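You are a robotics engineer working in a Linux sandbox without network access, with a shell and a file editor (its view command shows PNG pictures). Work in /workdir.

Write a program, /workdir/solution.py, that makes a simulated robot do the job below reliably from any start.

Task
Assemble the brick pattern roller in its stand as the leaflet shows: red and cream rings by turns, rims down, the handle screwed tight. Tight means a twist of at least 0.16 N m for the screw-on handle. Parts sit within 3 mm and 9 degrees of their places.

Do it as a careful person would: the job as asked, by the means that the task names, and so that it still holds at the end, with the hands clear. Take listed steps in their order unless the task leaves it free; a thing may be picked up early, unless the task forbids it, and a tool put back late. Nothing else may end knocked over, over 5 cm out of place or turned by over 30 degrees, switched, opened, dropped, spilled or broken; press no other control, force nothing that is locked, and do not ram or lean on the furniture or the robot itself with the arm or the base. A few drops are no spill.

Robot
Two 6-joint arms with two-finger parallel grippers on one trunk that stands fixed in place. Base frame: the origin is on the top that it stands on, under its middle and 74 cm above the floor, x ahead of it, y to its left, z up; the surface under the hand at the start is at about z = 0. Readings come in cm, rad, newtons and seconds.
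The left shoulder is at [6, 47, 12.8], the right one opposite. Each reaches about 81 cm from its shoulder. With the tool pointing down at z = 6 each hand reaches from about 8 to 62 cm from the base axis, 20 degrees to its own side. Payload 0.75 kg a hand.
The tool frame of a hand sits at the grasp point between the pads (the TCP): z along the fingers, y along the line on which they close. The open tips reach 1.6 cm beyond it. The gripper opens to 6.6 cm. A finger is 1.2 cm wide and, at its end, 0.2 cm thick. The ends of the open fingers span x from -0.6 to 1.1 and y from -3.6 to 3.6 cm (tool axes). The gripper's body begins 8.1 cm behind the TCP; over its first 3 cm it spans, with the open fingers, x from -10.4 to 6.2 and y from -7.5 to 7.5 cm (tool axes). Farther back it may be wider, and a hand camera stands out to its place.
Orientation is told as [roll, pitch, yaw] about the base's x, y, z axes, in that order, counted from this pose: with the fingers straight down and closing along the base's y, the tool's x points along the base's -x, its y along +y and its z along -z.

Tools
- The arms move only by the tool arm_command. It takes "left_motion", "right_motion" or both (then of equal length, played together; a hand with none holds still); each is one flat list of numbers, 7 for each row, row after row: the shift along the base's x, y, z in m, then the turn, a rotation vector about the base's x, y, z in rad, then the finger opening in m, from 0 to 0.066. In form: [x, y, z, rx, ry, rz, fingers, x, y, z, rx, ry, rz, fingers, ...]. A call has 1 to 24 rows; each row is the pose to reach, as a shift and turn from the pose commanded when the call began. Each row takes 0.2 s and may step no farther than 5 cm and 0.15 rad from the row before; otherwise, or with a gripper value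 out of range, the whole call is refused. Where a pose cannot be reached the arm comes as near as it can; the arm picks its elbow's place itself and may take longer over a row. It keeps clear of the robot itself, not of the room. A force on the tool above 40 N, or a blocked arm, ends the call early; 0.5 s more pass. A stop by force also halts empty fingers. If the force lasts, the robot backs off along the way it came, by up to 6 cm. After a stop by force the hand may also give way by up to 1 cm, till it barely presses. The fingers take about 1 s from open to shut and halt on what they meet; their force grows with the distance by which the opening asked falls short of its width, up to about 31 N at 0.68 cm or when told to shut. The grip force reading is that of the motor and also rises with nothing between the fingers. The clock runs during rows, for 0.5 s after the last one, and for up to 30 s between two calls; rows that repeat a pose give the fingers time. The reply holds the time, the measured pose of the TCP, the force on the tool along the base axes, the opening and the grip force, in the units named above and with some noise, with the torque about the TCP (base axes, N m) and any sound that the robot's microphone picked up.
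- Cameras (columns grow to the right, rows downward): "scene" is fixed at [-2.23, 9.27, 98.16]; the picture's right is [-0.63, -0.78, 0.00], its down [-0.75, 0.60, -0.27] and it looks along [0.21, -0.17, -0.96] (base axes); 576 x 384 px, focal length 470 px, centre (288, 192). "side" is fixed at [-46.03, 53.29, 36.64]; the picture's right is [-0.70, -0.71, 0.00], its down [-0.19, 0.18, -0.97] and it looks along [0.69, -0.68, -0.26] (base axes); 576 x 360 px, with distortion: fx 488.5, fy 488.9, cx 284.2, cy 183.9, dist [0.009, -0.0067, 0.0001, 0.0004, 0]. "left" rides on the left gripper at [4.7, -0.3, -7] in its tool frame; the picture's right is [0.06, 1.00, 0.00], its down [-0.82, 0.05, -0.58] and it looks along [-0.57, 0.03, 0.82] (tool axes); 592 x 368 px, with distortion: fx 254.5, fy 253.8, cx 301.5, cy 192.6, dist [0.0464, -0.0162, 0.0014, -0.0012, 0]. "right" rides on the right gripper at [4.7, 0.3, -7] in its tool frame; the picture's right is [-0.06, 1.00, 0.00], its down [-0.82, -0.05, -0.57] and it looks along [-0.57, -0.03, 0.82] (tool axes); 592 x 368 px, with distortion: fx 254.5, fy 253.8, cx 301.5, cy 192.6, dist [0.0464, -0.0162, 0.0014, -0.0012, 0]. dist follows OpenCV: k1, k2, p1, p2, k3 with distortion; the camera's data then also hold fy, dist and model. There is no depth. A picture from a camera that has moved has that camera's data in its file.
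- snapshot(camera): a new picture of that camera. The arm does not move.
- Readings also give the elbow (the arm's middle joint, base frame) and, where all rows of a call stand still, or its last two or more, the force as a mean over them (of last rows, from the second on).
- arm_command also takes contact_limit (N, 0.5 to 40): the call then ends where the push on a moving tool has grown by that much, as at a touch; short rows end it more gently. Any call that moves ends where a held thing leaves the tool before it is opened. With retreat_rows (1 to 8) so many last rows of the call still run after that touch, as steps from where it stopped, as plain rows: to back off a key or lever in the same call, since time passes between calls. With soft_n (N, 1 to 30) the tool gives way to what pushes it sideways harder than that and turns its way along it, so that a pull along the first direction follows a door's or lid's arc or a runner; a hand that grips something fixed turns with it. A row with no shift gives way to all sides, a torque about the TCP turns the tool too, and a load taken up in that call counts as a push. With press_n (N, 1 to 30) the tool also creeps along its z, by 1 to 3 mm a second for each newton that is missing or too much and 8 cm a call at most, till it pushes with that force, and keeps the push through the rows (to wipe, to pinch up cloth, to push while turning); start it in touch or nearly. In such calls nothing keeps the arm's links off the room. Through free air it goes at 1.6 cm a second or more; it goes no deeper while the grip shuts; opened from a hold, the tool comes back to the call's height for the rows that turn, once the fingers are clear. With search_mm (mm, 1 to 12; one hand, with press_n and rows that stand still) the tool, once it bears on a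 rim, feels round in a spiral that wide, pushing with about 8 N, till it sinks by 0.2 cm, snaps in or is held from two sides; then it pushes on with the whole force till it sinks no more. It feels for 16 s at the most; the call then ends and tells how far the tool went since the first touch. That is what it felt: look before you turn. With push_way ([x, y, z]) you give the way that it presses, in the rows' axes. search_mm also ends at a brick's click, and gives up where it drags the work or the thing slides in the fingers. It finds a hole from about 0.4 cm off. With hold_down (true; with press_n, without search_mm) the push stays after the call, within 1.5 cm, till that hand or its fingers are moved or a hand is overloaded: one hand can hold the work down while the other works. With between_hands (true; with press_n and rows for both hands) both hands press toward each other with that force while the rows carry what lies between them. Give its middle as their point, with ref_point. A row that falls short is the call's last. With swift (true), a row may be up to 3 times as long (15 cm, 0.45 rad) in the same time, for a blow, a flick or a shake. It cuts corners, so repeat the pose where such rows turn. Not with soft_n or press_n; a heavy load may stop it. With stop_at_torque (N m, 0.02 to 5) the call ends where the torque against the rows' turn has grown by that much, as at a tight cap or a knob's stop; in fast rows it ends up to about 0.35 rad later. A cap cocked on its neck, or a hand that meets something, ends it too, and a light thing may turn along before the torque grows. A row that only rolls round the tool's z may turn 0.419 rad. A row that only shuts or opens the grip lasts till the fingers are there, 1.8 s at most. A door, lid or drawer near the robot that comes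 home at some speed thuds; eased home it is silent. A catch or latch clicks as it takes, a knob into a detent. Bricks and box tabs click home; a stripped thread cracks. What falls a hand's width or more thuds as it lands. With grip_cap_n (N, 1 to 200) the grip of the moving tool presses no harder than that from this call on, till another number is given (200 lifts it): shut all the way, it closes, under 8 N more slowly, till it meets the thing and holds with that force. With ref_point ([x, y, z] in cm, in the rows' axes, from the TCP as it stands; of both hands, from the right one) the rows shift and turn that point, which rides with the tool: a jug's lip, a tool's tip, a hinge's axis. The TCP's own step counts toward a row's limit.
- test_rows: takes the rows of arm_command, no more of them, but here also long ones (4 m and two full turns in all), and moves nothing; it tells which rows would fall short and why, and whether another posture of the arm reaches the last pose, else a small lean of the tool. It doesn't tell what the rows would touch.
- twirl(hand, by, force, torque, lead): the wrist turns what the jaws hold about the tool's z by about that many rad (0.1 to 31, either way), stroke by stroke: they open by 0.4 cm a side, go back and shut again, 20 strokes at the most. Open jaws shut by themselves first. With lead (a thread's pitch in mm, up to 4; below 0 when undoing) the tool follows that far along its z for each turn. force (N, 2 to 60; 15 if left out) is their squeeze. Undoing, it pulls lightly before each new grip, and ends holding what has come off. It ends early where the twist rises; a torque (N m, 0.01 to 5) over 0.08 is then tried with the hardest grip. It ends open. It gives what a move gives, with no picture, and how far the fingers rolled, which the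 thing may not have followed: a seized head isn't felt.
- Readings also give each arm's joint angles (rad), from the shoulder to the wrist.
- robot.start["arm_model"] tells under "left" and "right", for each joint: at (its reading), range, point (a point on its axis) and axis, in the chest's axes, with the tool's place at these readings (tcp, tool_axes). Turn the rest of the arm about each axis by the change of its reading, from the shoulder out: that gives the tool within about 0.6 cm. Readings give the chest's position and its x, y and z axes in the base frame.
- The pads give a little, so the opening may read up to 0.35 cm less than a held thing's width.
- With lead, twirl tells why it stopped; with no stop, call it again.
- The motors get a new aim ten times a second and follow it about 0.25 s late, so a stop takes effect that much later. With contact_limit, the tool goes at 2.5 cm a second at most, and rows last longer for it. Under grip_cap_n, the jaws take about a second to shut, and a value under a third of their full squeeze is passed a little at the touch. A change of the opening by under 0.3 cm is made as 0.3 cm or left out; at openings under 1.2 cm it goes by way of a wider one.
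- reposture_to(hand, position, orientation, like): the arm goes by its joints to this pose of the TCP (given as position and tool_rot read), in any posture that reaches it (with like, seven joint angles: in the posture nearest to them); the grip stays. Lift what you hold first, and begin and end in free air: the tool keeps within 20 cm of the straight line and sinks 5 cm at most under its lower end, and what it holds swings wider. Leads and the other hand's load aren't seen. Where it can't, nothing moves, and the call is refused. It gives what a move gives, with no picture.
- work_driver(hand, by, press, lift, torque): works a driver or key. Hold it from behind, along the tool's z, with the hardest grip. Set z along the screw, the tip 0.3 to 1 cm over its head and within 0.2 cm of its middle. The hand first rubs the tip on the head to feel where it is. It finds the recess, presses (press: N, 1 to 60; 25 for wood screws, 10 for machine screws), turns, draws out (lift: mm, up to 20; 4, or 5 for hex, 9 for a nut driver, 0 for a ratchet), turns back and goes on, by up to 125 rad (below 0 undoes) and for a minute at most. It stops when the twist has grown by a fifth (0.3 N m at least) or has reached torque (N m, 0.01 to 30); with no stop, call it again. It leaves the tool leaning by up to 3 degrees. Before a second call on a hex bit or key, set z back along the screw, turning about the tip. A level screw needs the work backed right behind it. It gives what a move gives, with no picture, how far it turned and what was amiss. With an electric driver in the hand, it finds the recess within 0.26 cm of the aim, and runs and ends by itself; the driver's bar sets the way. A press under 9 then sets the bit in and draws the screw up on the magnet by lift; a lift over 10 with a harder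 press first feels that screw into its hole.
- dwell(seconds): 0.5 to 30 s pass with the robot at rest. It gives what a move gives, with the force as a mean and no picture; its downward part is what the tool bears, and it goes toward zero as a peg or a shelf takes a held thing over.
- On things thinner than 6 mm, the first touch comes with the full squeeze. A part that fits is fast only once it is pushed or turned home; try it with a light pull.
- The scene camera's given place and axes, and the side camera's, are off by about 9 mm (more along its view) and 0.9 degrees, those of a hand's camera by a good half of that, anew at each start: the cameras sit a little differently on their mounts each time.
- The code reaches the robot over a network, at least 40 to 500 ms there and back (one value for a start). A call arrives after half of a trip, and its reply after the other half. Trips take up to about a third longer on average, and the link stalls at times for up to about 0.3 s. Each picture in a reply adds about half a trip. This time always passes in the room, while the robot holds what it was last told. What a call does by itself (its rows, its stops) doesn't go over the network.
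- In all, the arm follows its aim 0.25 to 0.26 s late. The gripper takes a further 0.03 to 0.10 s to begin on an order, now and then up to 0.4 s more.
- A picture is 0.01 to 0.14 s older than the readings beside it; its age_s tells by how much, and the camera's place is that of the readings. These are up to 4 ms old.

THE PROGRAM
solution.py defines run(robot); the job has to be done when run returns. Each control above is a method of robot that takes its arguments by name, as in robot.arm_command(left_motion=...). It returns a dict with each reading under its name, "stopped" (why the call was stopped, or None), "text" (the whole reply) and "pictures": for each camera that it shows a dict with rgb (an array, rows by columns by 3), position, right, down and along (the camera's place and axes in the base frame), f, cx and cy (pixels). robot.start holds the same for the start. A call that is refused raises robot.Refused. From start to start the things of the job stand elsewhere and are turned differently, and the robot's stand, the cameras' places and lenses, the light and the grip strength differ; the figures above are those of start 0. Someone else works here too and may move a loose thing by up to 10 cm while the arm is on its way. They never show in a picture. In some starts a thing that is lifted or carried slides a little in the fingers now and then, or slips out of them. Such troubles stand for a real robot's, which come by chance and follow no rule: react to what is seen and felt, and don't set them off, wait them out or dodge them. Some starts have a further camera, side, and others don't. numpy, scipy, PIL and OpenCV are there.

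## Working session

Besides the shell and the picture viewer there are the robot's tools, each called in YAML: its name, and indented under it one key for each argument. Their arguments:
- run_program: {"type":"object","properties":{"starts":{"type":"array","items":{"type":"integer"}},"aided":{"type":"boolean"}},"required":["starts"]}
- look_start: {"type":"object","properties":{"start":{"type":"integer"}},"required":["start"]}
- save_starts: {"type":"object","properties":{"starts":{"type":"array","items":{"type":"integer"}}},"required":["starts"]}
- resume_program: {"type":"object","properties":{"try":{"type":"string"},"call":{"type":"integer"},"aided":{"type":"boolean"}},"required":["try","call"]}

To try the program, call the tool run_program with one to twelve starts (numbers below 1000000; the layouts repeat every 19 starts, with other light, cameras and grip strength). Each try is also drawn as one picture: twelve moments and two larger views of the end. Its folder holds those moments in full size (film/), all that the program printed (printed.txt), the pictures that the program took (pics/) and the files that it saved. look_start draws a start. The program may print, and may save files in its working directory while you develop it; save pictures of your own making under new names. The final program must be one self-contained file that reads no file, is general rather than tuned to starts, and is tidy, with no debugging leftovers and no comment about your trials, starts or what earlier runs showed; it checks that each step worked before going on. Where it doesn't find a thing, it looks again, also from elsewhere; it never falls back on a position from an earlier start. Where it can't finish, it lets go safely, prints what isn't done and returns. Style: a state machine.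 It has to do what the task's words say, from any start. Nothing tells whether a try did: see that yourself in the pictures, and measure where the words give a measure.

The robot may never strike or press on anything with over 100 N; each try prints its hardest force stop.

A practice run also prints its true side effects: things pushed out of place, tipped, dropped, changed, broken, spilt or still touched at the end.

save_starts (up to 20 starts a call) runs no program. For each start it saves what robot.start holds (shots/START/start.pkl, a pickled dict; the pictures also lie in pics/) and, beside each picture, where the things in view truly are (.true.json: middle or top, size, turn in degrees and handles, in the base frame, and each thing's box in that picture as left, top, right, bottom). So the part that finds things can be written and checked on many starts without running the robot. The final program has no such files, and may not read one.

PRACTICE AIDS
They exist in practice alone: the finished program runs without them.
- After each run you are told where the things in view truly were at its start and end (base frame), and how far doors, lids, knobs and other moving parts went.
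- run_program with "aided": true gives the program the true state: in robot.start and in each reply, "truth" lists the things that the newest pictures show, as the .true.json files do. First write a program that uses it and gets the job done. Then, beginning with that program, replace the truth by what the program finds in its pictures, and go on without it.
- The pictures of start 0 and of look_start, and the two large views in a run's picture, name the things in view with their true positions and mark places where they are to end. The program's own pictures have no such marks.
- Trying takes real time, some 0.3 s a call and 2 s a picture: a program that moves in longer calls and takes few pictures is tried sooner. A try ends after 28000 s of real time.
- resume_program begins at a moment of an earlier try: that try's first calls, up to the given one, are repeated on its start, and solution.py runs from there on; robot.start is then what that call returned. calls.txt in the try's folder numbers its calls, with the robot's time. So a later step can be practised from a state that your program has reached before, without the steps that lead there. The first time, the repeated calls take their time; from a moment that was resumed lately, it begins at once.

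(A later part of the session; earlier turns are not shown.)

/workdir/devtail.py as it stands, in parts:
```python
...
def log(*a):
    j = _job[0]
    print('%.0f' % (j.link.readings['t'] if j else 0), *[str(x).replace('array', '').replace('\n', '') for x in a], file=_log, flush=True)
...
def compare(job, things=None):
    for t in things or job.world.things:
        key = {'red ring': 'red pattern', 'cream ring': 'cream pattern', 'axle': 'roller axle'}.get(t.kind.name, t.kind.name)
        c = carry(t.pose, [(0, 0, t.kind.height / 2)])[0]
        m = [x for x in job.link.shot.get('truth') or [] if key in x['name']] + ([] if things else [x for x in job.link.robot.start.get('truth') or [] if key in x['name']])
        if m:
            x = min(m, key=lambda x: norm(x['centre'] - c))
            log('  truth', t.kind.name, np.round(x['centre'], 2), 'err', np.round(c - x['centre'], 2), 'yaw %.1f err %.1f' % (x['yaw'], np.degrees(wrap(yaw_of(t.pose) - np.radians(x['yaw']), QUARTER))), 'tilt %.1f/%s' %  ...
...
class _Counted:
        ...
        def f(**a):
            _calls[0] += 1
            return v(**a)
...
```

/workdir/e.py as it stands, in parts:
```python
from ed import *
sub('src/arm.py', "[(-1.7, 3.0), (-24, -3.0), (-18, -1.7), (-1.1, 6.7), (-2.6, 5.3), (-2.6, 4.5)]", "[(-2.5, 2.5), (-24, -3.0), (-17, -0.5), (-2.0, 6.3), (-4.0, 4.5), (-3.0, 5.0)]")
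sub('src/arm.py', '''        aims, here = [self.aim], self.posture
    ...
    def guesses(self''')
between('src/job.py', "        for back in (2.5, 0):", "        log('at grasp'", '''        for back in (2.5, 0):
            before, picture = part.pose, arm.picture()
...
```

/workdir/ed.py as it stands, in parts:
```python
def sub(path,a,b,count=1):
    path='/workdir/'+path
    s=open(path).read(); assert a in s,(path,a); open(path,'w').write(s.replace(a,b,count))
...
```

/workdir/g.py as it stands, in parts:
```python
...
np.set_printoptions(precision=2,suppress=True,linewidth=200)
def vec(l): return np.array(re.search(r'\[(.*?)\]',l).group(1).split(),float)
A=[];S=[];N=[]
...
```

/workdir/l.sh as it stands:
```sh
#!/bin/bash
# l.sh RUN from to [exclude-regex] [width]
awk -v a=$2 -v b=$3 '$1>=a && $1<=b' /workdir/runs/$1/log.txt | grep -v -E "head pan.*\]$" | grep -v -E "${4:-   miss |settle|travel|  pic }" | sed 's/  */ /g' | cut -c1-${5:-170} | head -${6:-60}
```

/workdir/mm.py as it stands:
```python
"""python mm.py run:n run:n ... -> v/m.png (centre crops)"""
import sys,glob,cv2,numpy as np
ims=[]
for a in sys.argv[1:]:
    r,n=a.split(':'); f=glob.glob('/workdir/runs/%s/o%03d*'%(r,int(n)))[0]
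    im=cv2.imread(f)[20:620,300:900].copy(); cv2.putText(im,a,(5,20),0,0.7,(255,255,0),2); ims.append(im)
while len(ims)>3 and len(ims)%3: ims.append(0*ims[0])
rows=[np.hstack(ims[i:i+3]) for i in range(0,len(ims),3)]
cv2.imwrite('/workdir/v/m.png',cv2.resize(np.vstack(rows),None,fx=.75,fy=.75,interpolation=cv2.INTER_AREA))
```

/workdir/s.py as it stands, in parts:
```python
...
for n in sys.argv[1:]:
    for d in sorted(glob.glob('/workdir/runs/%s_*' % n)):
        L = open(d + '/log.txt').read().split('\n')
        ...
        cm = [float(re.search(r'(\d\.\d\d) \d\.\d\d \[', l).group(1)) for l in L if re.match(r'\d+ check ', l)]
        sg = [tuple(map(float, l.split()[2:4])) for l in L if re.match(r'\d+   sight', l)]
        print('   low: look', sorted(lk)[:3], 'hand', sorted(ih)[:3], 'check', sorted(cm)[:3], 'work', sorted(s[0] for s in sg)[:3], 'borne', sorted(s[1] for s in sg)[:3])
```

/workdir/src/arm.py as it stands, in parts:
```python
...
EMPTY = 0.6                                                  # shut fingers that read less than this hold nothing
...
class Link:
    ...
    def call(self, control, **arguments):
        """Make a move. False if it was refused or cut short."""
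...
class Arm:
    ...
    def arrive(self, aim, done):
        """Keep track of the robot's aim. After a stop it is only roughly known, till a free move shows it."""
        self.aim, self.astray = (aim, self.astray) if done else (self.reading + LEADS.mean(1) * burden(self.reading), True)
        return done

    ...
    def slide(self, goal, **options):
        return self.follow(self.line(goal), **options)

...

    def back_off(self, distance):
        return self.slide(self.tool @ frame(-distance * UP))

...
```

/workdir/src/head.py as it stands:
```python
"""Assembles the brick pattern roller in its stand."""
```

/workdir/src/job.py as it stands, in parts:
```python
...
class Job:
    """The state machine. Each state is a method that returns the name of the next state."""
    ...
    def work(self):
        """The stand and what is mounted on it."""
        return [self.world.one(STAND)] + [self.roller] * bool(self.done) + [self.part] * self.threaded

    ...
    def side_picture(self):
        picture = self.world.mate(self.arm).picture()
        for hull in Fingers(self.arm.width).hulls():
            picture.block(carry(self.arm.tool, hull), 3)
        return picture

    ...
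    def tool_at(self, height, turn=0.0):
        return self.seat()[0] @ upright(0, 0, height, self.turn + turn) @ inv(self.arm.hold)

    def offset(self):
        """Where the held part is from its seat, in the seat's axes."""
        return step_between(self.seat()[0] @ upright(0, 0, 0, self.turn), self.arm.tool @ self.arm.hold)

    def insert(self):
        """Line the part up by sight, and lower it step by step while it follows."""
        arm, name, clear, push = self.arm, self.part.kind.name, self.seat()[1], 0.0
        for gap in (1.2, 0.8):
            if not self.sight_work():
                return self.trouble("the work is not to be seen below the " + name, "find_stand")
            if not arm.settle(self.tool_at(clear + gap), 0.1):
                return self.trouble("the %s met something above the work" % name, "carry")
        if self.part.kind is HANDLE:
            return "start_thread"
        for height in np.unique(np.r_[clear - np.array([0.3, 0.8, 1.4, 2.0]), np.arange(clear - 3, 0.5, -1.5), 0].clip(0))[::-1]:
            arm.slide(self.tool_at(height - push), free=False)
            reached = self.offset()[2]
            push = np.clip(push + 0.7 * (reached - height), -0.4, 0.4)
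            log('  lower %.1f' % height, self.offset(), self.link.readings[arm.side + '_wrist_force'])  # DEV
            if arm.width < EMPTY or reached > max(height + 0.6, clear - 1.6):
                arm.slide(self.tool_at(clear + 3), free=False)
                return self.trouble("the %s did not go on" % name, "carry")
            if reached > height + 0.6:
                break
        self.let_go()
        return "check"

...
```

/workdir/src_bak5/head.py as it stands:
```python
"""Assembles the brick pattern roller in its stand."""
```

```bash
cd /workdir && cat src/vision.py src/kinds.py
```

```text
from shapes import *

WOOD, RED, CREAM, GREEN, BLACK, STEEL, WHITE = range(7)
CHANCE = np.random.default_rng(0)


def ramp(value, low, high):
    return np.clip((value - low) / (high - low), 0, 1)


class Picture:
    """A camera picture with its pose in the base frame and a map of how well each pixel suits each colour.

    In a search, things count in full up to near cm from the camera, and less beyond.
    """

    def __init__(self, data, near=28.0):
        self.data, self.near, rgb = data, near, data["rgb"].astype(np.float32)
        self.rgb = data["rgb"]  # DEV
        self.size = np.array(rgb.shape[1::-1])
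        self.focal, self.centre = np.array([data["f"], data.get("fy", data["f"])]), np.array([data["cx"], data["cy"]])
        self.distortion = data.get("dist", np.zeros(5))
        self.pose = frame(data["position"], axes_from(data["along"], data["right"]))
        self.tone = cv2.GaussianBlur((rgb / 255) ** 0.7, (0, 0), 0.7)
        self.grain = max(0.003, np.median(np.linalg.norm(self.tone[:, 2:] - self.tone[:, :-2], axis=2)) * 0.6)
        self.free = np.pad(np.ones(np.array(rgb.shape[:2]) - 8, np.uint8), 4)
        red, green, blue = np.moveaxis(np.log(cv2.GaussianBlur(rgb, (0, 0), 0.9) + 6), 2, 0)
        redness, warmth = red - green, red - blue
        self.redness = redness
        light = np.maximum(red, green) - np.percentile(green, 85)
        self.colours = np.stack([
            ramp(warmth, 0.4, 0.55) * ramp(redness, 0.9, 0.7) * ramp(redness, 0.0, 0.1),
            ramp(redness, 0.6, 0.9),
            ramp(light, -0.8, -0.4) * ramp(warmth, 0.65, 0.5) * ramp(warmth, 0.0, 0.1),
            ramp(green - blue, 0.08, 0.17) * ramp(redness, 0.12, 0.03) * ramp(light, -0.25, -0.55),
            ramp(light, -0.7, -1.1) * ramp(np.abs(warmth), 0.55, 0.35) * ramp(2 * green - red - blue, 0.4, 0.25),
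            ramp(np.abs(warmth), 1.0, 0.4) * ramp(light, -2.0, -1.6),
            ramp(light, -0.8, -0.4) * ramp(np.abs(warmth), 0.4, 0.25) * ramp(redness, -0.1, -0.03)], -1)

    def project(self, points):
        """Pixels of points given in the camera's frame."""
        depth = np.maximum(points[..., 2], 1e-3)
        x, y = np.clip(points[..., 0] / depth, -1.7, 1.7), np.clip(points[..., 1] / depth, -1.7, 1.7)
        k1, k2, p1, p2, k3 = self.distortion
        r = x * x + y * y
        gain = 1 + r * (k1 + r * (k2 + r * k3)) + 2 * (p1 * y + p2 * x)
        return np.stack([x * gain + p2 * r, y * gain + p1 * r], -1) * self.focal + self.centre

    def index(self, pixels):
        column, row = np.moveaxis(np.clip(pixels + 0.5, 0, self.size - 1).astype(int), -1, 0)
        return row, column

    def block(self, points, margin):
        """Leave out the pixels behind the hull of some points of the base frame."""
        hull = cv2.convexHull(self.project(carry(inv(self.pose), points)).round().astype(np.int32))
        cv2.fillConvexPoly(self.free, hull, 0)
        cv2.polylines(self.free, [hull], True, 0, 2 * margin + 1)

    def nearest_edges(self, pixels, normals, reach):
        """How far along each normal the likeliest edge lies (px), and how clear it is (0 to 1)."""
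        offsets = np.arange(-reach - 1, reach + 1.01, 0.5)
        line = pixels[:, None] + offsets[None, :, None] * normals[:, None]
        beside = (normals[:, ::-1] * (-1, 1))[:, None]
        profile = sum(cv2.remap(self.tone, (line + k * beside).astype(np.float32), None, cv2.INTER_LINEAR,
                                borderMode=cv2.BORDER_REPLICATE) for k in (-1, 0, 1)) / 3
        slope = np.linalg.norm(profile[:, 2:] - profile[:, :-2], axis=2)
        inner, offsets = slope[:, 1:-1], offsets[2:-2]
        peaks = (inner >= slope[:, :-2]) & (inner > slope[:, 2:])
        merit = peaks * inner / (inner + 4 * self.grain) * np.exp(-0.5 * (offsets / (0.6 * reach)) ** 2)
        best, rows = merit.argmax(1), np.arange(len(pixels))
        before, top, after = (slope[rows, best + k] for k in range(3))
        shift = 0.25 * (before - after) / np.minimum(before - 2 * top + after, -1e-9)
        clear = (merit[rows, best] > 0) * top ** 2 / (top ** 2 + (3 * self.grain) ** 2)
        return offsets[best] + np.clip(shift, -0.25, 0.25), clear


class Pattern:
    """A rough outline for searching: spots where a colour on the inside meets something else on the outside.

    A row holds a point, the outline's direction there, how far the outline bulges out from the point, how
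    deep the colour goes in, and the colour.
    """

    def __init__(self, *rows):
        self.rows = np.vstack(rows)

    def placed(self, pose):
        return np.hstack([carry(pose, self.rows[:, :3]), self.rows[:, 3:6] @ pose[:3, :3].T, self.rows[:, 6:]])

    def score(self, pictures, poses, gap, others=()):
        """How well (0 to 1) the pictures show the pattern at each pose, sampled gap cm to both sides of it."""
        bulge, depth, colour = self.rows[:, 6:7], self.rows[:, 7:8], self.rows[:, 8].astype(int)
        total, count = np.full(len(poses), 0.05), np.full(len(poses), 0.2)
        for picture in pictures:
            for start in range(0, len(poses), 2000):
                part = slice(start, start + 2000)
                local = inv(picture.pose) @ poses[part]
                turn = np.swapaxes(local[:, :3, :3], 1, 2)
                points = self.rows[:, :3] @ turn + local[:, None, :3, 3]
                outward = np.cross(points, self.rows[:, 3:6] @ turn)
                outward /= np.linalg.norm(outward, axis=2, keepdims=True)
                inside = picture.index(picture.project(points + outward * (bulge - np.minimum(gap, depth))))
                outside = picture.index(picture.project(points + outward * (bulge + gap)))
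                seen = picture.free[inside] & picture.free[outside]
                for other, place in others:
                    to_other = inv(place) @ picture.pose
                    seen &= ~other.hides(carry(to_other, points.reshape(-1, 3)), to_other[:3, 3]).reshape(seen.shape)
                contrast = np.where(colour == WOOD, np.maximum(picture.redness[inside] - picture.redness[outside], 0) ** 2,
                                    ((picture.tone[inside] - picture.tone[outside]) ** 2).sum(2))
                weight = (picture.near / np.maximum(picture.near, norm(local[:, :3, 3]))) ** 2
                total[part] += weight * (seen * np.sqrt(picture.colours[inside + (colour,)] * contrast / (contrast + 0.012))).mean(1)
                count[part] += weight * seen.mean(1)
        return (total / count) ** 2

    def polish(self, pictures, pose, spread, gaps, tries=300):
        """The best pose near a guess, by drawing ever closer round the best of many tries; with its score."""
        middle, scatter = np.zeros(6), np.diag(np.square(spread))
        for gap in gaps:
            steps = CHANCE.multivariate_normal(middle, scatter, tries)
            scores = self.score(pictures, nudge(pose, steps), gap)
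            best = steps[np.argsort(-scores)[:max(12, tries // 25)]]
            middle, scatter = best.mean(0), np.cov(best.T) + 0.1 * scatter
        pose = nudge(pose, middle)
        return pose, self.score(pictures, pose[None], gaps[-1])[0]


def loop_rows(radius, z, bulge, depth, colour, count, way=1):
    angle = np.linspace(0, 2 * np.pi, count, endpoint=False)
    return [(radius * c, radius * s, z, -way * s, way * c, 0, bulge, depth, colour)
            for c, s in zip(np.cos(angle), np.sin(angle))]


def line_rows(a, b, bulge, depth, colour, count):
    a, b = np.array(a, float), np.array(b, float)
    return [(*(a + (b - a) * (k + 0.5) / count), *unit(b - a), bulge, depth, colour) for k in range(count)]


def rod_rows(z0, z1, half, colour, count):
    return sum((line_rows((0, 0, a), (0, 0, b), half, 0.8 * half, colour, count) for a, b in ((z0, z1), (z1, z0))), [])


def plate_rows(half_x, half_y, z, bulge, depth, colour, count):
    corners = [(half_x, -half_y, z), (half_x, half_y, z), (-half_x, half_y, z), (-half_x, -half_y, z)]
    return sum((line_rows(corners[k - 1], corners[k], bulge, depth, colour, count) for k in range(4)), [])


def edge_terms(picture, shape, pose, reach, others):
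    """For a shape's visible edges: how a step of its pose moves them (px), how far off they are, how clear
    they are and how much they count."""
    local = inv(picture.pose) @ pose
    points, tangents, weights = shape.outline(inv(local)[:3, 3])
    near = carry(local, points)
    pixels = picture.project(near)
    seen = (picture.free[picture.index(pixels)] > 0) & (near[:, 2] > 2)
    for other, place in others:
        seen &= ~other.hides(carry(inv(place) @ pose, points), (inv(place) @ picture.pose)[:3, 3], 0.08)
    if not seen.any():
        return np.zeros((0, 9))
    points, tangents, weights, near, pixels = (a[seen] for a in (points, tangents, weights, near, pixels))
    slopes = np.stack([picture.project(near + 1e-3 * axis) - pixels for axis in local[:3, :3].T], -1) / 1e-3
    along = (slopes @ tangents[..., None])[..., 0]
    length = np.linalg.norm(along, axis=1) + 1e-9
    normals = along[:, ::-1] * (1, -1) / length[:, None]
    offsets, clear = picture.nearest_edges(pixels, normals, reach)
    pull = (normals[:, None] @ slopes)[:, 0]
    picture.drawn = pixels  # DEV
    return np.column_stack([pull, np.cross(points, pull), offsets, clear,
                            weights * np.minimum(1, length * shape.spacing / 3)])


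def fit(pictures, shape, guess, spread, others=(), reaches=(6, 4, 3, 2, 2), start=None):
    """Pull a shape's edges onto those in the pictures, from a guess that is good to about spread (cm, rad).

    Gives the pose, the share of its edges that the pictures bear out, and its information matrix.
    """
    pose, prior = guess if start is None else start, np.diag(1 / np.square(spread))
    for reach in reaches:
        terms = np.vstack([edge_terms(picture, shape, pose, reach, others) for picture in pictures])
        pull, offsets, clear, weights = terms[:, :6], terms[:, 6], terms[:, 7], terms[:, 8]
        step, back = np.zeros(6), step_between(pose, guess)
        for _ in range(4):
            trust = weights * clear / (1 + (3 * (offsets - pull @ step) / reach) ** 2)
            information = pull.T @ (pull * trust[:, None]) + prior
            step = np.linalg.solve(information, pull.T @ (trust * offsets) + prior @ back)
        pose = nudge(pose, step)
    borne = weights * clear * np.exp(-0.5 * ((offsets - pull @ step) / 0.8) ** 2)
    return pose, borne.sum() / (weights.sum() + 3), information


def best_fit(pictures, shape, guess, spread, others=(), tries=16):
    """Like fit, but from many starts round the guess and then round the best pose so far."""
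    best = fit(pictures, shape, guess, spread, others)
    for k in range(tries):
        start = nudge(guess if k < tries / 2 else best[0], CHANCE.normal(size=6) * spread * (1 if k < tries / 2 else 0.5))
        found = fit(pictures, shape, guess, spread, others, (8, 5, 3, 2), start)
        best = max(best, found, key=lambda item: item[1] - 0.004 * np.sum((step_between(guess, item[0]) / spread) ** 2))
    return fit(pictures, shape, guess, spread, others, (3, 2, 2), best[0])


def seek(pictures, shape, guess, spread, others=()):
    """Like best_fit, and if that finds little, once more and farther out."""
    near = best_fit(pictures, shape, guess, spread, others, 10)
    if near[1] > 0.55:
        return near
    far = best_fit(pictures, shape, guess, 3 * spread, others, 30)
    return far if far[1] > near[1] + 0.1 else near
from vision import *


class Kind:
    """What a sort of thing looks like. Its frame has z along its axis, from its foot; sizes are in cm."""

    def __init__(self, name, height, radius, shape, *pattern):
        self.name, self.height, self.radius, self.shape, self.pattern = name, height, radius, shape, Pattern(*pattern)


def washer(name, colour, height, radius, rim):
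    side = [(0, 0), (rim, 0), (rim, 0.12, 0), (radius, 0.12, 0)] if rim > radius else [(0, 0), (radius, 0)]
    shape = Shape([(ROUND, side + [(radius, height), (0, height)]),
                   (SQUARE, [(1.2, height), (0.835, height, 0.7), (0.73, height - 0.13, 0.7), (0.73, 0.14), (0.835, 0, 0)])],
                  bore=0.8)
    return Kind(name, height, rim, shape, loop_rows(radius - height / 2, height / 2, 0.57 * height, 0.6, colour, 12),
                loop_rows(0.9, height, 0, 0.5, colour, 4, -1))


RED_RING = washer("red ring", RED, 1.1, 2.25, 2.37)
CREAM_RING = washer("cream ring", CREAM, 1.1, 2.25, 2.37)
DISC = washer("end disc", BLACK, 0.9, 2.41, 2.41)
WASHERS = (RED_RING, CREAM_RING, DISC)

SOCKET_FLOOR, SOCKET_TOP, HOLDER_FLOOR, BOARD_TOP = 1.8, 5.0, 1.0, 0.8
COLLAR_TOP, SHAFT_TOP, STUD_FOOT = 5.5, 13.5, 13.75

STAND = Kind("stand", SOCKET_TOP, 9.2, Shape([(SQUARE, [
    (0, 0), (6.44, 0, 0), (6.44, 1.2), (2.11, 1.2, 0), (2.11, SOCKET_TOP), (1.14, SOCKET_TOP),
    (1.1, SOCKET_TOP - 0.015, 0)])], 0.25),
    plate_rows(5.95, 5.95, 0.55, 0.6, 2.0, GREEN, 6))
AXLE = Kind("axle", 14.6, 1.5, Shape([
    (SQUARE, [(0, 0), (1.05, 0), (1.05, 5.0, 0)]),
    (ROUND, [(0, 5.0), (1.5, 5.0), (1.5, COLLAR_TOP), (0, COLLAR_TOP)]),
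    (SQUARE, [(0, COLLAR_TOP), (0.7, COLLAR_TOP, 0), (0.7, SHAFT_TOP), (0.48, STUD_FOOT), (0, STUD_FOOT)]),
    (ROUND, [(0, STUD_FOOT), (0.38, STUD_FOOT, 0), (0.38, 14.6), (0, 14.6)])]),
    rod_rows(0.0, 5.0, 1.15, WOOD, 5), loop_rows(0.4, 0.6, 0.8, 0.8, WOOD, 4), rod_rows(5.5, 13.6, 0.8, STEEL, 4))
HANDLE = Kind("handle", 5.5, 1.45, Shape([
    (ROUND, [(0, 0), (1.35, 0), (1.35, 1.05), (0, 1.05)]),
    (SQUARE, [(0, 1.05), (1.06, 1.05), (1.06, 5.38), (0, 5.38)])]),
    rod_rows(1.2, 5.5, 1.15, WOOD, 3), rod_rows(0.0, 1.0, 1.3, STEEL, 1), loop_rows(0.4, 5.0, 0.8, 0.8, WOOD, 4))
BOARD = Kind("board", BOARD_TOP, 16.1, Shape([(SQUARE, [(0, 0), (9.5, 0, 0.3), (9.5, BOARD_TOP), (0, BOARD_TOP)])],
                                             0.4, 26 / 19),
             plate_rows(12.6, 9.1, 0.4, 0.45, 2.5, WOOD, 8))
HOLDER = Kind("holder", 3.8, 3.3, Shape([(SQUARE, [(0, BOARD_TOP), (2.29, BOARD_TOP), (2.29, 3.8), (0, 3.8)])], 0.3),
              rod_rows(BOARD_TOP, 3.8, 2.5, WOOD, 2))
HOLDER_ON_BOARD = frame((6, -4, 0))
LEAFLET = Kind("leaflet", 0.0, 26.0, Shape([(SQUARE, [(0, -0.6), (15.2, -0.6, 0), (15.2, 0), (0, 0)])], 0.5, 21 / 15.2),
               plate_rows(21, 15.2, 0, 0, 0.7, WHITE, 10))
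LEAFLET_ON_TABLE = frame((7.6, 0, 13.3), axes_from((-0.866, 0, 0.5), (0, -1, 0)))
```

View /workdir/v/m.png

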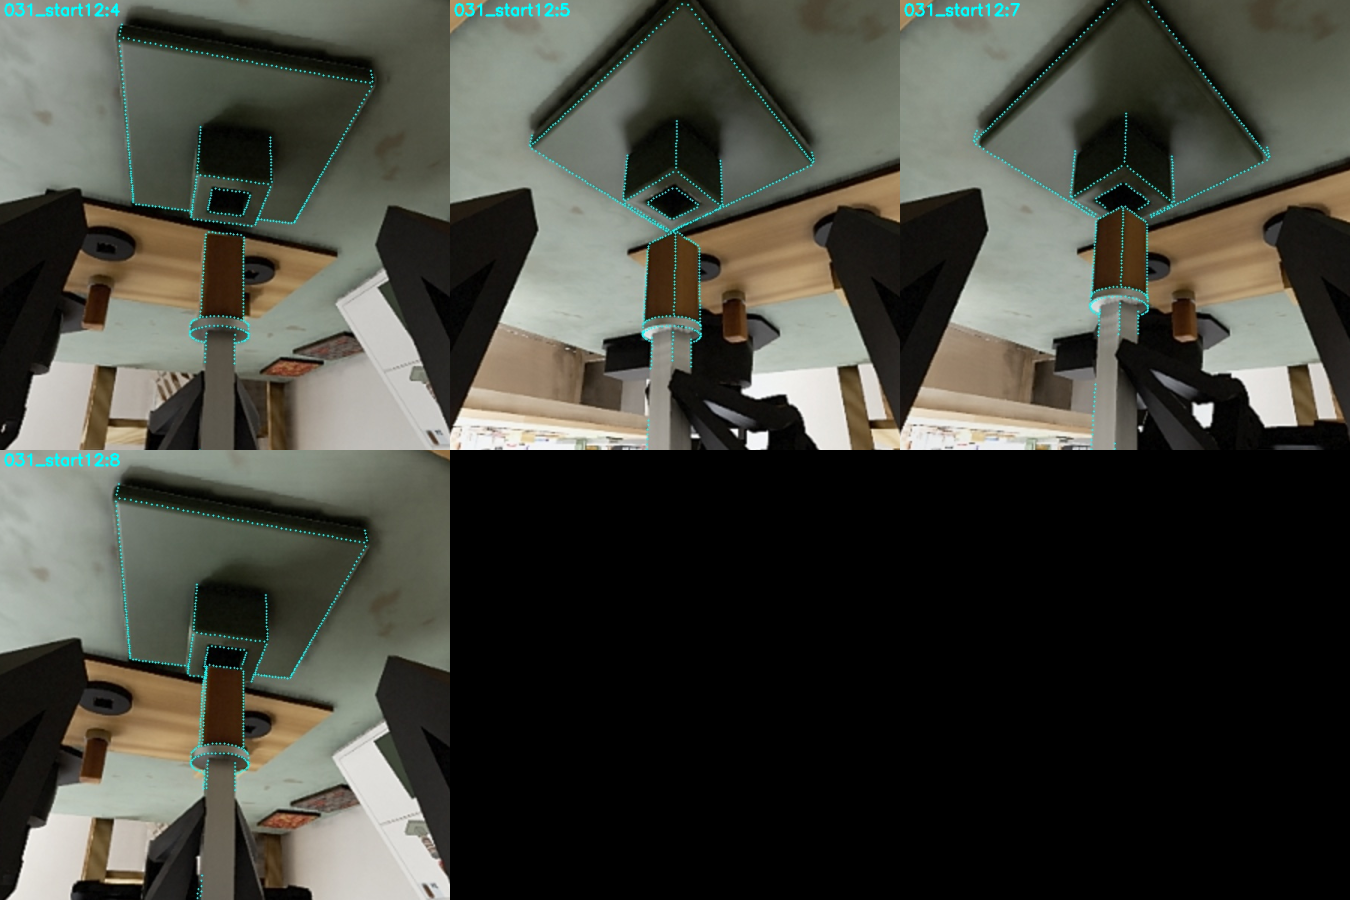

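```bash
cd /workdir && cat devtail.py; cat build.py ed.py
```

```text
# ---------------------------------------------------------------- development tail
import pickle as _pk, time as _time, traceback as _tb, os as _os, io as _io
np.set_printoptions(precision=3, suppress=True, linewidth=220, legacy='1.25')
_log = open('log.txt', 'w'); _job = [None]; _t0 = _time.time(); _n = [0]; _calls = [0]
def log(*a):
    j = _job[0]
    print('%.0f' % (j.link.readings['t'] if j else 0), *[str(x).replace('array', '').replace('\n', '') for x in a], file=_log, flush=True)
def dump(name, obj): _pk.dump(obj, open(name + '.pkl', 'wb'))
def compare(job, things=None):
    for t in things or job.world.things:
        key = {'red ring': 'red pattern', 'cream ring': 'cream pattern', 'axle': 'roller axle'}.get(t.kind.name, t.kind.name)
        c = carry(t.pose, [(0, 0, t.kind.height / 2)])[0]
        m = [x for x in job.link.shot.get('truth') or [] if key in x['name']] + ([] if things else [x for x in job.link.robot.start.get('truth') or [] if key in x['name']])
        if m:
            x = min(m, key=lambda x: norm(x['centre'] - c))
            log('  truth', t.kind.name, np.round(x['centre'], 2), 'err', np.round(c - x['centre'], 2), 'yaw %.1f err %.1f' % (x['yaw'], np.degrees(wrap(yaw_of(t.pose) - np.radians(x['yaw']), QUARTER))), 'tilt %.1f/%s' % (np.degrees(tilt_of(t.pose)), x['tilt']))
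_last = [None]
def null_merit(job):
    kind, (seat, clear), w, out = STEPS[job.done], job.seat(), job.roller, []
    for h in np.arange(0, clear + 0.3, 0.2):
        p, s, _ = fit([_last[0]], kind.shape, seat @ upright(0, 0, h, 0), (0.04, 0.04, 0.15, 0.025, 0.025, 0.1), [(w.shape, w.pose)], (4, 3, 2, 2))
        out.append(1.5 * s + 0.5 * kind.pattern.score([_last[0]], p[None], 0.35, [(w.shape, w.pose)])[0])
    log('null', kind.name, '%.2f %.2f' % (out[0], max(out)), 0.2 * int(np.argmax(out)))
def truths(job):
    T = job.link.readings.get('truth') or []
    if T: log('  T', [(x['centre'], x['yaw'], x['tilt']) for x in T if any(k in x['name'] for k in ('handle', 'roller stand', 'roller axle'))])
def show(tag, picture, *items):
    im = cv2.resize(((picture.rgb / 255) ** 0.75 * 255).astype(np.uint8), None, fx=2, fy=2, interpolation=cv2.INTER_CUBIC)
    for shape, pose, *others in items:
        picture.drawn = np.zeros((0, 2)); edge_terms(picture, shape, pose, 2, others[0] if others else ())
        for u, v in picture.drawn: cv2.circle(im, (int(2 * u + 1), int(2 * v + 1)), 1, (0, 255, 255), -1)
    if tag == 'sight': dump('s%03d' % (_n[0] + 1), dict(rgb=picture.rgb, pose=picture.pose, free=np.packbits(picture.free), f=picture.focal[0], fy=picture.focal[1], cx=picture.centre[0], cy=picture.centre[1], dist=picture.distortion, PIC=1, items=[(i[0].pieces, i[1]) for i in items]))
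    _n[0] += 1; cv2.imwrite('o%03d_%s.jpg' % (_n[0], tag.replace(' ', '_')), im[..., ::-1]); log('  pic', _n[0], tag)
_G = globals()
class _P(_pk.Pickler):
    def persistent_id(self, o):
        if isinstance(o, Link): return 'LINK'
        if isinstance(o, Kind) or (isinstance(o, type) and _G.get(o.__name__) is o and o.__module__ == Job.__module__):
            return next(k for k, v in _G.items() if v is o)
class _U(_pk.Unpickler):
    def persistent_load(self, k): return self.link if k == 'LINK' else _G[k]
def checkpoint(job, state):
    log('STATE', state, 'call', _calls[0], 'done', job.done)
    with open('ck%03d.pkl' % _calls[0], 'wb') as f: _P(f).dump((job, state, _calls[0], {k: v for k, v in job.link.readings.items() if k != 'pictures'}))
class _Counted:
    def __init__(s, robot): s._r = robot
    def __getattr__(s, k):
        v = getattr(s._r, k)
        if k in ('start', 'Refused'): return v
        def f(**a):
            _calls[0] += 1
            return v(**a)
        return f
_init = Job.__init__
def _init2(self, robot):
    _job[0] = None; _init(self, robot); _job[0] = self
Job.__init__ = _init2
_run = run
def run(robot):
    robot = _Counted(robot)
    try:
        if robot.start.get('t', 9) > 1:
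            path, *rest = open('/workdir/resume.txt').read().split()
            u = _U(open('/workdir/runs/' + path, 'rb')); u.link = Link(robot)
            job, state, _calls[0], u.link.readings = u.load(); _job[0] = job
            if _os.path.exists('/workdir/patch.py'): exec(open('/workdir/patch.py').read(), _G, dict(job=job, robot=robot))
            if rest != ['none']: job.run(rest[0] if rest else state)
        else: _run(robot)
    except Exception: print('CRASH', _tb.format_exc()[-500:]); log(_tb.format_exc().replace('\n', ' | '))
    finally: log('real time %.0f cpu %.0f' % (_time.time() - _t0, _time.process_time()))
_call = Link.call
def _call2(self, control, **k):
    r = _call(self, control, **k)
    extra = [l for l in self.readings['text'].split('\n') if l.strip() and not l.startswith(('t:', 'head pan', 'left_', 'right_', 'chest', 'left joints allow', 'right joints allow'))]
    if extra: log('  TEXT', control, ' / '.join(extra)[:600])
    return r
Link.call = _call2
_raw = []; _send = Arm.send
def _send2(self, aims, **k):
    q0, a0 = self.reading, self.aim; r = _send(self, aims, **k)
    _raw.append((self.side, a0, q0, np.array(aims), self.reading, self.load is not None, r, self.link.readings[self.side + '_wrist_force'], self.link.readings[self.side + '_moment'])); dump('raw', _raw)
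    return r
Arm.send = _send2
import sys,re
mods=['geom','shapes','vision','kinds','kinematics','arm','world','survey','planner','job']
final='final' in sys.argv
parts=[open('/workdir/src/head.py').read().strip()]
for m in mods:
    lines=[l for l in open(f'/workdir/src/{m}.py').read().split('\n') if not re.match(r'from (%s) import'%'|'.join(mods),l)]
    if final: lines=[l for l in lines if not l.rstrip().endswith('# DEV')]
    parts.append('\n'.join(lines).strip())
s=parts[0]+'\n'+'\n\n\n'.join(parts[1:])+'\n'
s=re.sub(r'\n{4,}','\n\n\n',s)
if not final: s+=open('/workdir/devtail.py').read()
open('/workdir/solution.py','w').write(s)
compile(s,'solution.py','exec'); print(s.count('\n'),'lines')
def sub(path,a,b,count=1):
    path='/workdir/'+path
    s=open(path).read(); assert a in s,(path,a); open(path,'w').write(s.replace(a,b,count))
def between(path,a,b,new):
    """replace from the start of a up to (not including) b; b=None: to the end"""
    path='/workdir/'+path
    s=open(path).read(); i=s.index(a); j=s.index(b,i) if b else len(s); open(path,'w').write(s[:i]+new+s[j:])
```

```bash
cd /workdir && grep -n "handle" runs/031_start17/log.txt | head -3 | cut -c1-100; ./l.sh 031_start17 515 560 '   miss |travel|  pic ' 190 70
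```

```text
67:66   part * handle 1.05 0.63 [ 11.7 -28.1   0.8] 0
68:66   part  handle 0.90 0.44 [ 34.1 -19.1  -0.5] 16
69:66   part  handle 0.89 0.44 [ 34.1 -19.1  -0.5] 16
515 settle 1 [ 0.08 -0.092 -0.024 0.006 -0.003 0.01 ]
515 look handle 1.06 0.66 [-0.002 0.007 -0.173 -0.03 -0.004 0.006]
515 truth handle [ 11.5 -28.1 3.6] err [ 0.21 0.04 -0. ] yaw -90.0 err -0.2 tilt 1.1/0
517 settle 0 [ 0.029 -0.102 0.008 -0.002 0.001 -0.003]
517 at grasp [ 0.029 -0.102 0.008 -0.002 0.001 -0.003]
519 gripped 2.11
520 in hand 0.67 [ 0.093 0.022 0.011 0.002 0.002 -0.025] width 2.11
520 STATE carry call 387 done 9
520 route 0.6903101556992094
528 STATE insert call 389 done 9
528 in hand 0.63 [-0.004 -0.029 -0.007 -0.035 0.002 0.008] width 2.11
528 work 0.70 [ 0.001 -0.103 -0.124 -0.01 0.002 0.004]
528 sight 0.70 0.63 [-0.094 0.048 0.127 -0.002 -0.012 -0.001] [0.041 0.145 0.207 0.01 0.008 0.027]
528 work 0.70 [-0.08 -0.131 -0.172 -0.008 -0.01 0.009]
528 sight 0.70 0.70 [-0.278 -0.135 0.193 0.006 -0.002 -0.004] [0.521 0.081 0.352 0.019 0.021 0.037]
528 fused [-0.109 -0.091 0.308 0. -0.011 -0.003] 0.05 offset [ 0.01 -0.573 3.04 -0.023 0.003 0.029]
528 truth handle [17.9 -4.2 21.3] err [ 0.18 0.06 -0.15] yaw -4.0 err 0.7 tilt 1.5/2
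528 truth axle [17.4 -4.2 9.1] err [ 0.16 0.09 -0.33] yaw 175.0 err -0.1 tilt 0.1/0
530 settle 0 [ 0.063 0.015 0.053 -0.001 -0.001 -0.003]
530 in hand 0.65 [ 0.015 0.003 -0.009 -0.004 -0.005 0.027] width 2.11
530 work 0.73 [ 0.07 -0.22 0.143 -0.01 0.002 0.004]
530 sight 0.73 0.65 [ 0.041 0.11 -0.135 -0.003 -0.009 0.006] [0.037 0.144 0.201 0.01 0.008 0.029]
530 work 0.69 [-0.128 -0.078 0.467 -0.016 -0.004 -0.011]
530 sight 0.69 0.59 [-0.436 -0.426 0.724 0. -0.003 0. ] [0.541 0.102 0.38 0.021 0.022 0.042]
530 fused [-0.054 -0.484 0.778 0.002 -0.011 0.006] 0.05 offset [-0.047 -0.52 2.601 -0. -0.015 0.031]
530 truth handle [17.5 -4.2 20.1] err [ 0.09 0.04 -0.16] yaw -6.0 err 2.3 tilt 0.4/3
530 truth axle [17.4 -4.2 9.1] err [-0.31 0.18 -1.11] yaw 175.0 err -0.1 tilt 0.1/0
532 settle 0 [ 0.048 0.014 -0.228 0.006 0. 0.006]
534 settle 1 [-0.117 0.077 -0.272 0.006 0.006 -0.011]
536 settle 2 [-0.152 0.098 -0.215 0.003 -0.002 -0.007]
537 settle end [-0.347 -0.119 -0.142 0.007 -0.005 -0.005]
537 STATE start_thread call 401 done 9
538 lower 0.9 [ 0.257 0.381 1.615 0.002 -0.02 -0.001] [-3.4, -0.9, 13.6]
539 lower 0.1 [ 0.327 0.994 0.885 0.005 -0.019 0.011] [-3.1, 2.9, 16.3]
542 turned [-0.132 0.854 0.95 0.023 -0.024 0.022] [1.9, 12.9, 10.7]
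542 truth handle [16.2 -3.5 18.8] err [ 1.39 -0.66 1.14] yaw -52.0 err -41.7 tilt 0.4/20
542 truth axle [17.6 -4.4 9.2] err [-0.51 0.38 -1.21] yaw 175.0 err -0.1 tilt 0.1/2
544 TEXT arm_command heard: thud
545 STATE check call 407 done 9
546 work 0.68 [ 0.551 -0.236 0.95 -0.009 -0.01 0.01 ]
546 check handle 0.68 0.39 0.33 [-0.021 -0.005 0.915] tilt 1.9
546 truth handle [ 7.8 -2.8 1.3] err [ 9.17 -1.26 16.95] yaw 60.0 err -20.3 tilt 1.9/93
546 truth axle [17.4 -4.2 9.1] err [-0.31 0.18 -1.11] yaw 175.0 err -0.1 tilt 0.1/0
556 work 0.63 [ 0.271 -0.344 0.784 -0.015 0.006 -0. ]
556 check handle 0.63 0.27 0.26 [ 0.008 -0.005 0.825] tilt 1.7
556 truth handle [ 7.8 -2.8 1.3] err [ 9.36 -1.3 16.86] yaw 60.0 err -22.6 tilt 1.8/93
556 truth axle [17.4 -4.2 9.1] err [-0.31 0.18 -1.11] yaw 175.0 err -0.1 tilt 0.1/0
556 TROUBLE the handle is not to be seen on the work -> look_round
556 STATE look_round call 412 done 9
```

```bash
cd /workdir && awk '$1>=528 && $1<=546' runs/031_start17/log.txt | grep " pic "; ls runs/031_start17/o0[5-9]* | tail -12
```

```text
528   pic 68 sight
528   pic 69 sight
530   pic 70 sight
530   pic 71 sight
546   pic 72 check
runs/031_start17/o062_sight.jpg
runs/031_start17/o063_sight.jpg
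runs/031_start17/o064_sight.jpg
runs/031_start17/o065_check.jpg
runs/031_start17/o066_pick.jpg
runs/031_start17/o067_pick.jpg
runs/031_start17/o068_sight.jpg
runs/031_start17/o069_sight.jpg
runs/031_start17/o070_sight.jpg
runs/031_start17/o071_sight.jpg
runs/031_start17/o072_check.jpg
runs/031_start17/o073_check.jpg
```

```bash
cd /workdir && python mm.py 031_start17:69 031_start17:70 031_start17:71
```

```text
(no output)
```

View /workdir/v/m.png

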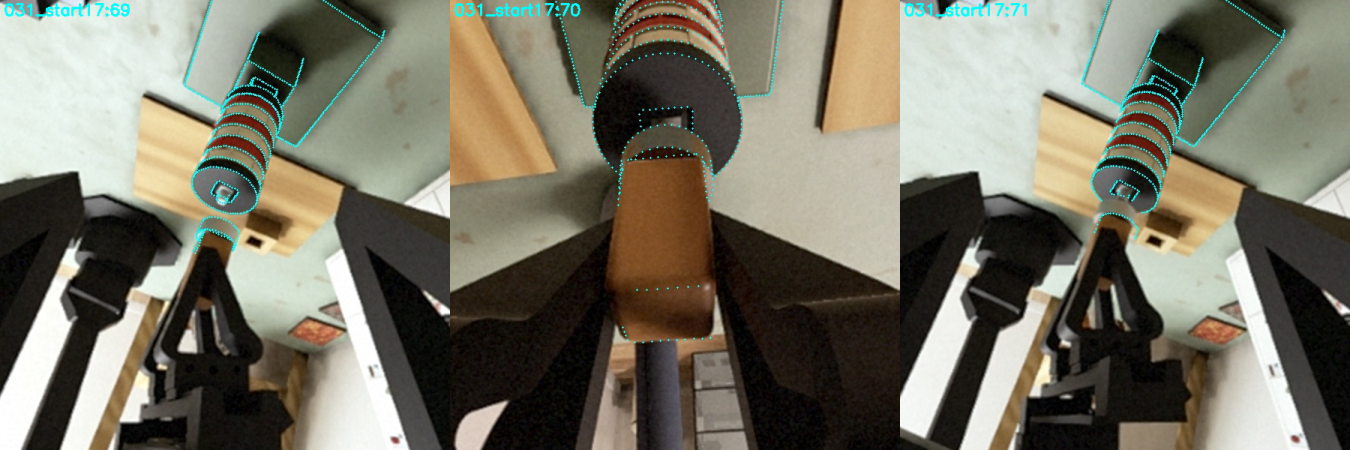

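```bash
cd /workdir && cat > f.py <<'E'
"""errors after fusing: python f.py 030 031"""
import sys, glob, re, numpy as np
np.set_printoptions(precision=2, suppress=True, linewidth=200)
def arr(s): return np.array([float(x) for x in s.replace(',', ' ').split()])
rows = {}
for n in sys.argv[1:]:
    for d in sorted(glob.glob('/workdir/runs/%s_*' % n)):
        L = open(d + '/log.txt').read().split('\n'); k = 0; sights = []
        for i, l in enumerate(L):
            if 'STATE' in l: k = 0; sights = []
            if re.match(r'\d+   sight', l): sights.append(l)
            if re.match(r'\d+ fused', l) and 'truth' in L[i + 1] and 'truth' in L[i + 2]:
                e = [arr(re.findall(r'\[(.*?)\]', L[i + j])[1]) for j in (1, 2)]
                kind = L[i + 1].split()[2]
                rows.setdefault((kind, min(k, 1)), []).append((e[0] - e[1], arr(re.findall(r'\[(.*?)\]', l)[0]), e[1], d.split('/')[-1], l.split()[0]))
                k += 1
for key, r in sorted(rows.items()):
    E = np.array([x[0] for x in r]); S = np.array([x[1] for x in r]); lat = np.hypot(E[:, 0], E[:, 1])
    print(key, len(r), 'lat med %.2f 90%% %.2f max %.2f' % (np.median(lat), np.percentile(lat, 90), lat.max()), 'z mean %.2f sd %.2f' % (E[:, 2].mean(), E[:, 2].std()), '| step sd', S.std(0), 'mean z %.2f' % S[:, 2].mean())
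    print('      ', [(x[3][4:], x[4], round(float(a), 2)) for x, a in zip(r, lat) if a > 0.28][:8])
E
python f.py 028 029 030 031; grep -c "did not go on" runs/0{28,29,30,31}*/log.txt | grep -v ":0"
```

```text
('axle', 0) 27 lat med 0.10 90% 0.19 max 0.31 z mean 0.15 sd 0.10 | step sd [0.24 0.14 0.14 0.01 0.01 0.02] mean z 0.05
       [('start6', '128', 0.31), ('start8', '151', 0.3)]
('axle', 1) 27 lat med 0.17 90% 0.38 max 0.86 z mean 0.07 sd 0.15 | step sd [0.15 0.17 0.15 0.01 0.02 0.01] mean z -0.12
       [('start8', '159', 0.31), ('start12', '194', 0.36), ('start12', '244', 0.53), ('start12', '339', 0.41), ('start12', '388', 0.86), ('start14', '208', 0.28), ('start16', '144', 0.32)]
('cream', 0) 56 lat med 0.09 90% 0.16 max 0.26 z mean 0.07 sd 0.08 | step sd [0.1  0.1  0.08 0.01 0.01 0.  ] mean z -0.00
       []
('cream', 1) 56 lat med 0.08 90% 0.15 max 0.25 z mean 0.08 sd 0.05 | step sd [0.06 0.07 0.09 0.01 0.   0.01] mean z -0.02
       []
('end', 0) 36 lat med 0.09 90% 0.19 max 0.23 z mean 0.10 sd 0.06 | step sd [0.16 0.15 0.14 0.01 0.01 0.  ] mean z 0.04
       []
('end', 1) 36 lat med 0.10 90% 0.16 max 0.36 z mean 0.08 sd 0.11 | step sd [0.08 0.1  0.14 0.01 0.01 0.  ] mean z -0.05
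       [('start6', '475', 0.29), ('start11', '502', 0.36)]
('handle', 0) 18 lat med 0.15 90% 0.19 max 0.55 z mean 0.14 sd 0.17 | step sd [0.17 0.09 0.2  0.01 0.01 0.01] mean z 0.14
       [('start18', '705', 0.55)]
('handle', 1) 18 lat med 0.12 90% 0.22 max 0.42 z mean 0.23 sd 0.18 | step sd [0.1  0.13 0.25 0.01 0.01 0.01] mean z 0.07
       [('start17', '530', 0.42)]
('red', 0) 55 lat med 0.09 90% 0.20 max 0.35 z mean 0.08 sd 0.10 | step sd [0.13 0.11 0.16 0.01 0.01 0.01] mean z 0.04
       [('start2', '212', 0.3), ('start6', '216', 0.35)]
('red', 1) 55 lat med 0.09 90% 0.16 max 0.27 z mean 0.09 sd 0.08 | step sd [0.07 0.05 0.09 0.01 0.01 0.  ] mean z -0.01
       []
runs/029_start4/log.txt:1
runs/031_start12/log.txt:6
runs/031_start16/log.txt:2
```

```bash
cd /workdir && python - <<'E'
from ed import *
sub('src/arm.py', '''    def back_off(self, distance):''', '''    def feel(self):
        """Press down on a rim and feel round for the hole."""
        self.link.call("arm_command", **self.rows([self.aim, self.aim]), press_n=5, search_mm=5, push_way=[0, 0, -1])
        self.arrive(self.aim, False)

    def back_off(self, distance):''')
sub('src/job.py', '''            if arm.width < EMPTY or reached > max(height + 0.6, clear - 1.6):
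''', '''            if reached > max(height + 0.5, clear - 0.6):
                arm.slide(self.tool_at(reached), free=False)
                arm.feel()
                reached = self.offset()[2]
                log('  felt', self.offset(), self.link.readings[arm.side + '_wrist_force']); self.side_picture(); compare(self, [self.part, self.work()[-1]])  # DEV
                if reached < height: continue  # DEV
            if arm.width < EMPTY or reached > max(height + 0.6, clear - 1.6):
''')
E
python build.py; echo "031_start12/ck057.pkl" > resume.txt; cat > patch.py <<'E'
_choose = Job.choose
Job.choose = lambda self: None
Job.carry = lambda self: None
E
```

```text
1907 lines
```

resume_program:
  try: "031_start12"
  call: 57
  aided: true

```text
start 12: the program ran to its end; ended at 340 s after 101 calls; force stops 0; side effects: none; picture: runs/032_start12/film.png
truly, at the start (base frame, cm): roller stand middle [23.0, -9.5, 2.5], turned -80.0 degrees; roller axle middle [43.8, -29.1, 5.5], turned 177.0 degrees; end disc middle [16.5, -24.0, 1.3], turned -90.0 degrees; red pattern ring middle [16.0, 16.0, 1.4], turned -90.0 degrees; cream pattern ring middle [24.5, 7.0, 1.4], turned -90.0 degrees; red pattern ring middle [15.0, 9.1, 1.4], turned 134.0 degrees; cream pattern ring middle [32.4, 18.0, 1.4], turned -59.0 degrees; red pattern ring middle [24.5, 16.0, 1.4], turned -90.0 degrees; cream pattern ring middle [35.6, 9.1, 1.4], turned 66.0 degrees; end disc middle [30.5, -24.0, 1.3], turned -90.0 degrees; screw-on handle middle [16.5, -33.0, 3.6], turned -90.0 degrees; ring parts board middle [24.5, 11.5, 0.4], turned -90.0 degrees; roller leaflet middle [52.4, -7.9, 13.3], turned -86.0 degrees; axle parts board middle [24.5, -28.5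, 1.9], turned -90.0 degrees; grey trial tile middle [56.0, -46.5, 0.4], turned -99.0 degrees
truly, at the end (base frame, cm): roller stand middle [23.0, -9.5, 2.5], turned -80.0 degrees; roller axle middle [14.0, -11.1, 3.2], turned -80.0 degrees; end disc middle [16.5, -24.0, 1.3], turned -90.0 degrees; red pattern ring middle [16.0, 16.0, 1.4], turned -90.0 degrees; cream pattern ring middle [24.5, 7.0, 1.4], turned -90.0 degrees; red pattern ring middle [15.0, 9.1, 1.4], turned 134.0 degrees; cream pattern ring middle [32.4, 18.0, 1.4], turned -59.0 degrees; red pattern ring middle [24.5, 16.0, 1.4], turned -90.0 degrees; cream pattern ring middle [35.6, 9.1, 1.4], turned 66.0 degrees; end disc middle [30.5, -24.0, 1.3], turned -90.0 degrees; screw-on handle middle [16.5, -33.0, 3.6], turned -90.0 degrees; axle parts board middle [24.5, -28.5, 1.9], turned -90.0 degrees; ring parts board middle [24.5, 11.5, 0.4], turned -90.0 degrees; roller leaflet middle [52.5, -7.9, 13.3], turned -86.0 degrees
```

```bash
cd /workdir && ./l.sh 032_start12 140 200 '   miss |settle|travel|  pic |   work|in hand|   stand ' 420 30
```

```text
140 sight 0.00 0.55 [ 0.071 -0.013 -0.002 -0.001 -0.005 -0.002] [0.473 0.421 0.432 0.021 0.022 0.035]
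140 sight 0.67 0.69 [-0.902 0.781 -0.562 0.016 0.022 -0.029] [0.263 0.247 0.247 0.009 0.01 0.019]
144 sight 0.71 0.74 [-0.055 0.159 -0.078 -0.003 0.027 0.041] [0.379 0.074 0.25 0.007 0.011 0.017]
144 fused [-0.249 0.19 -0.104 0.005 0.021 0.005] 0.07 offset [-0.111 0.21 4.144 0.001 0.011 -0.009]
144 truth axle [22.9 -9.6 13.3] err [0.32 0.24 0.22] yaw -80.0 err 0.0 tilt 1.0/0
144 truth stand [23. -9.5 2.5] err [0.34 0.29 0.04] yaw -80.0 err 0.8 tilt 0.1/0
147 lower 2.9 [ 0.02 0.013 2.999 0.001 -0.002 -0. ] [1.0, 0.8, 5.1]
148 lower 2.4 [ 0.236 -0.079 2.941 0.006 -0.014 -0.008] [-0.3, -0.8, 11.0]
167 TEXT arm_command the right tool went since the first touch: [0.35, -0.6, -0.32]
167 felt [-0.16 -1.095 2.854 -0.048 -0.041 -0.009] [9.0, 5.9, 7.2]
167 truth axle [23.8 -9.9 12.3] err [-0.58 0.54 1.22] yaw -81.0 err 1.0 tilt 1.0/5
167 truth stand [23. -9.5 2.5] err [0.34 0.29 0.04] yaw -80.0 err 0.8 tilt 0.1/0
168 lower 1.8 [ 0.029 -0.671 2.116 -0.016 -0.02 -0.015] [-2.0, -5.3, 15.2]
169 lower 1.2 [-0.01 -0.57 1.282 -0.014 -0.013 -0.01 ] [4.3, 4.8, 19.4]
171 lower 0.0 [ 0.441 -0.749 1.226 -0.018 -0.039 -0.02 ] [0.6, -3.6, 32.0]
173 STATE check call 83 done 0
173 check axle 0.62 0.48 0.48 [-0.013 0.001 0.025] tilt 0.8
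173 truth axle [ 15.1 -10.9 3.7] err [8.15 1.75 5.47] yaw -80.0 err -4.5 tilt 0.8/114
173 truth stand [23. -9.5 2.5] err [0.34 0.29 0.04] yaw -80.0 err 0.8 tilt 0.1/0
177 check axle 0.75 0.48 0.44 [ 0. -0.001 1.468] tilt 1.0
177 truth axle [ 14. -11.1 3.2] err [9.29 1.99 7.41] yaw -80.0 err -1.8 tilt 0.9/113
177 truth stand [23. -9.5 2.5] err [0.34 0.29 0.04] yaw -80.0 err 0.8 tilt 0.1/0
177 TROUBLE the axle is not to be seen on the work -> look_round
177 STATE look_round call 86 done 0
191 board [(1.49, ([ 24.785, -28.425])), (1.35, ([24.41 , 11.442])), (0.56, ([ 31.482, -28.403])), (0.59, ([ 24.87 , -36.672])), (0.34, ([ 25.479, -19.684]))]
191 stand [(1.08, ([23.029, -9.669])), (0.68, ([35.86 , -4.327])), (0.51, ([ 20.055, -10.875])), (0.54, ([ 36.533, -12.345])), (0.51, ([22.105, -6.552]))]
191 leaflet [(2.35, ([50.129, -7.83 , 13.696])), (1.2, ([49.655, 6.252, 12.661])), (1.16, ([ 50.911, -19.028, 13.823])), (0.95, ([ 69.043, -10.223, 12.486]))]
```

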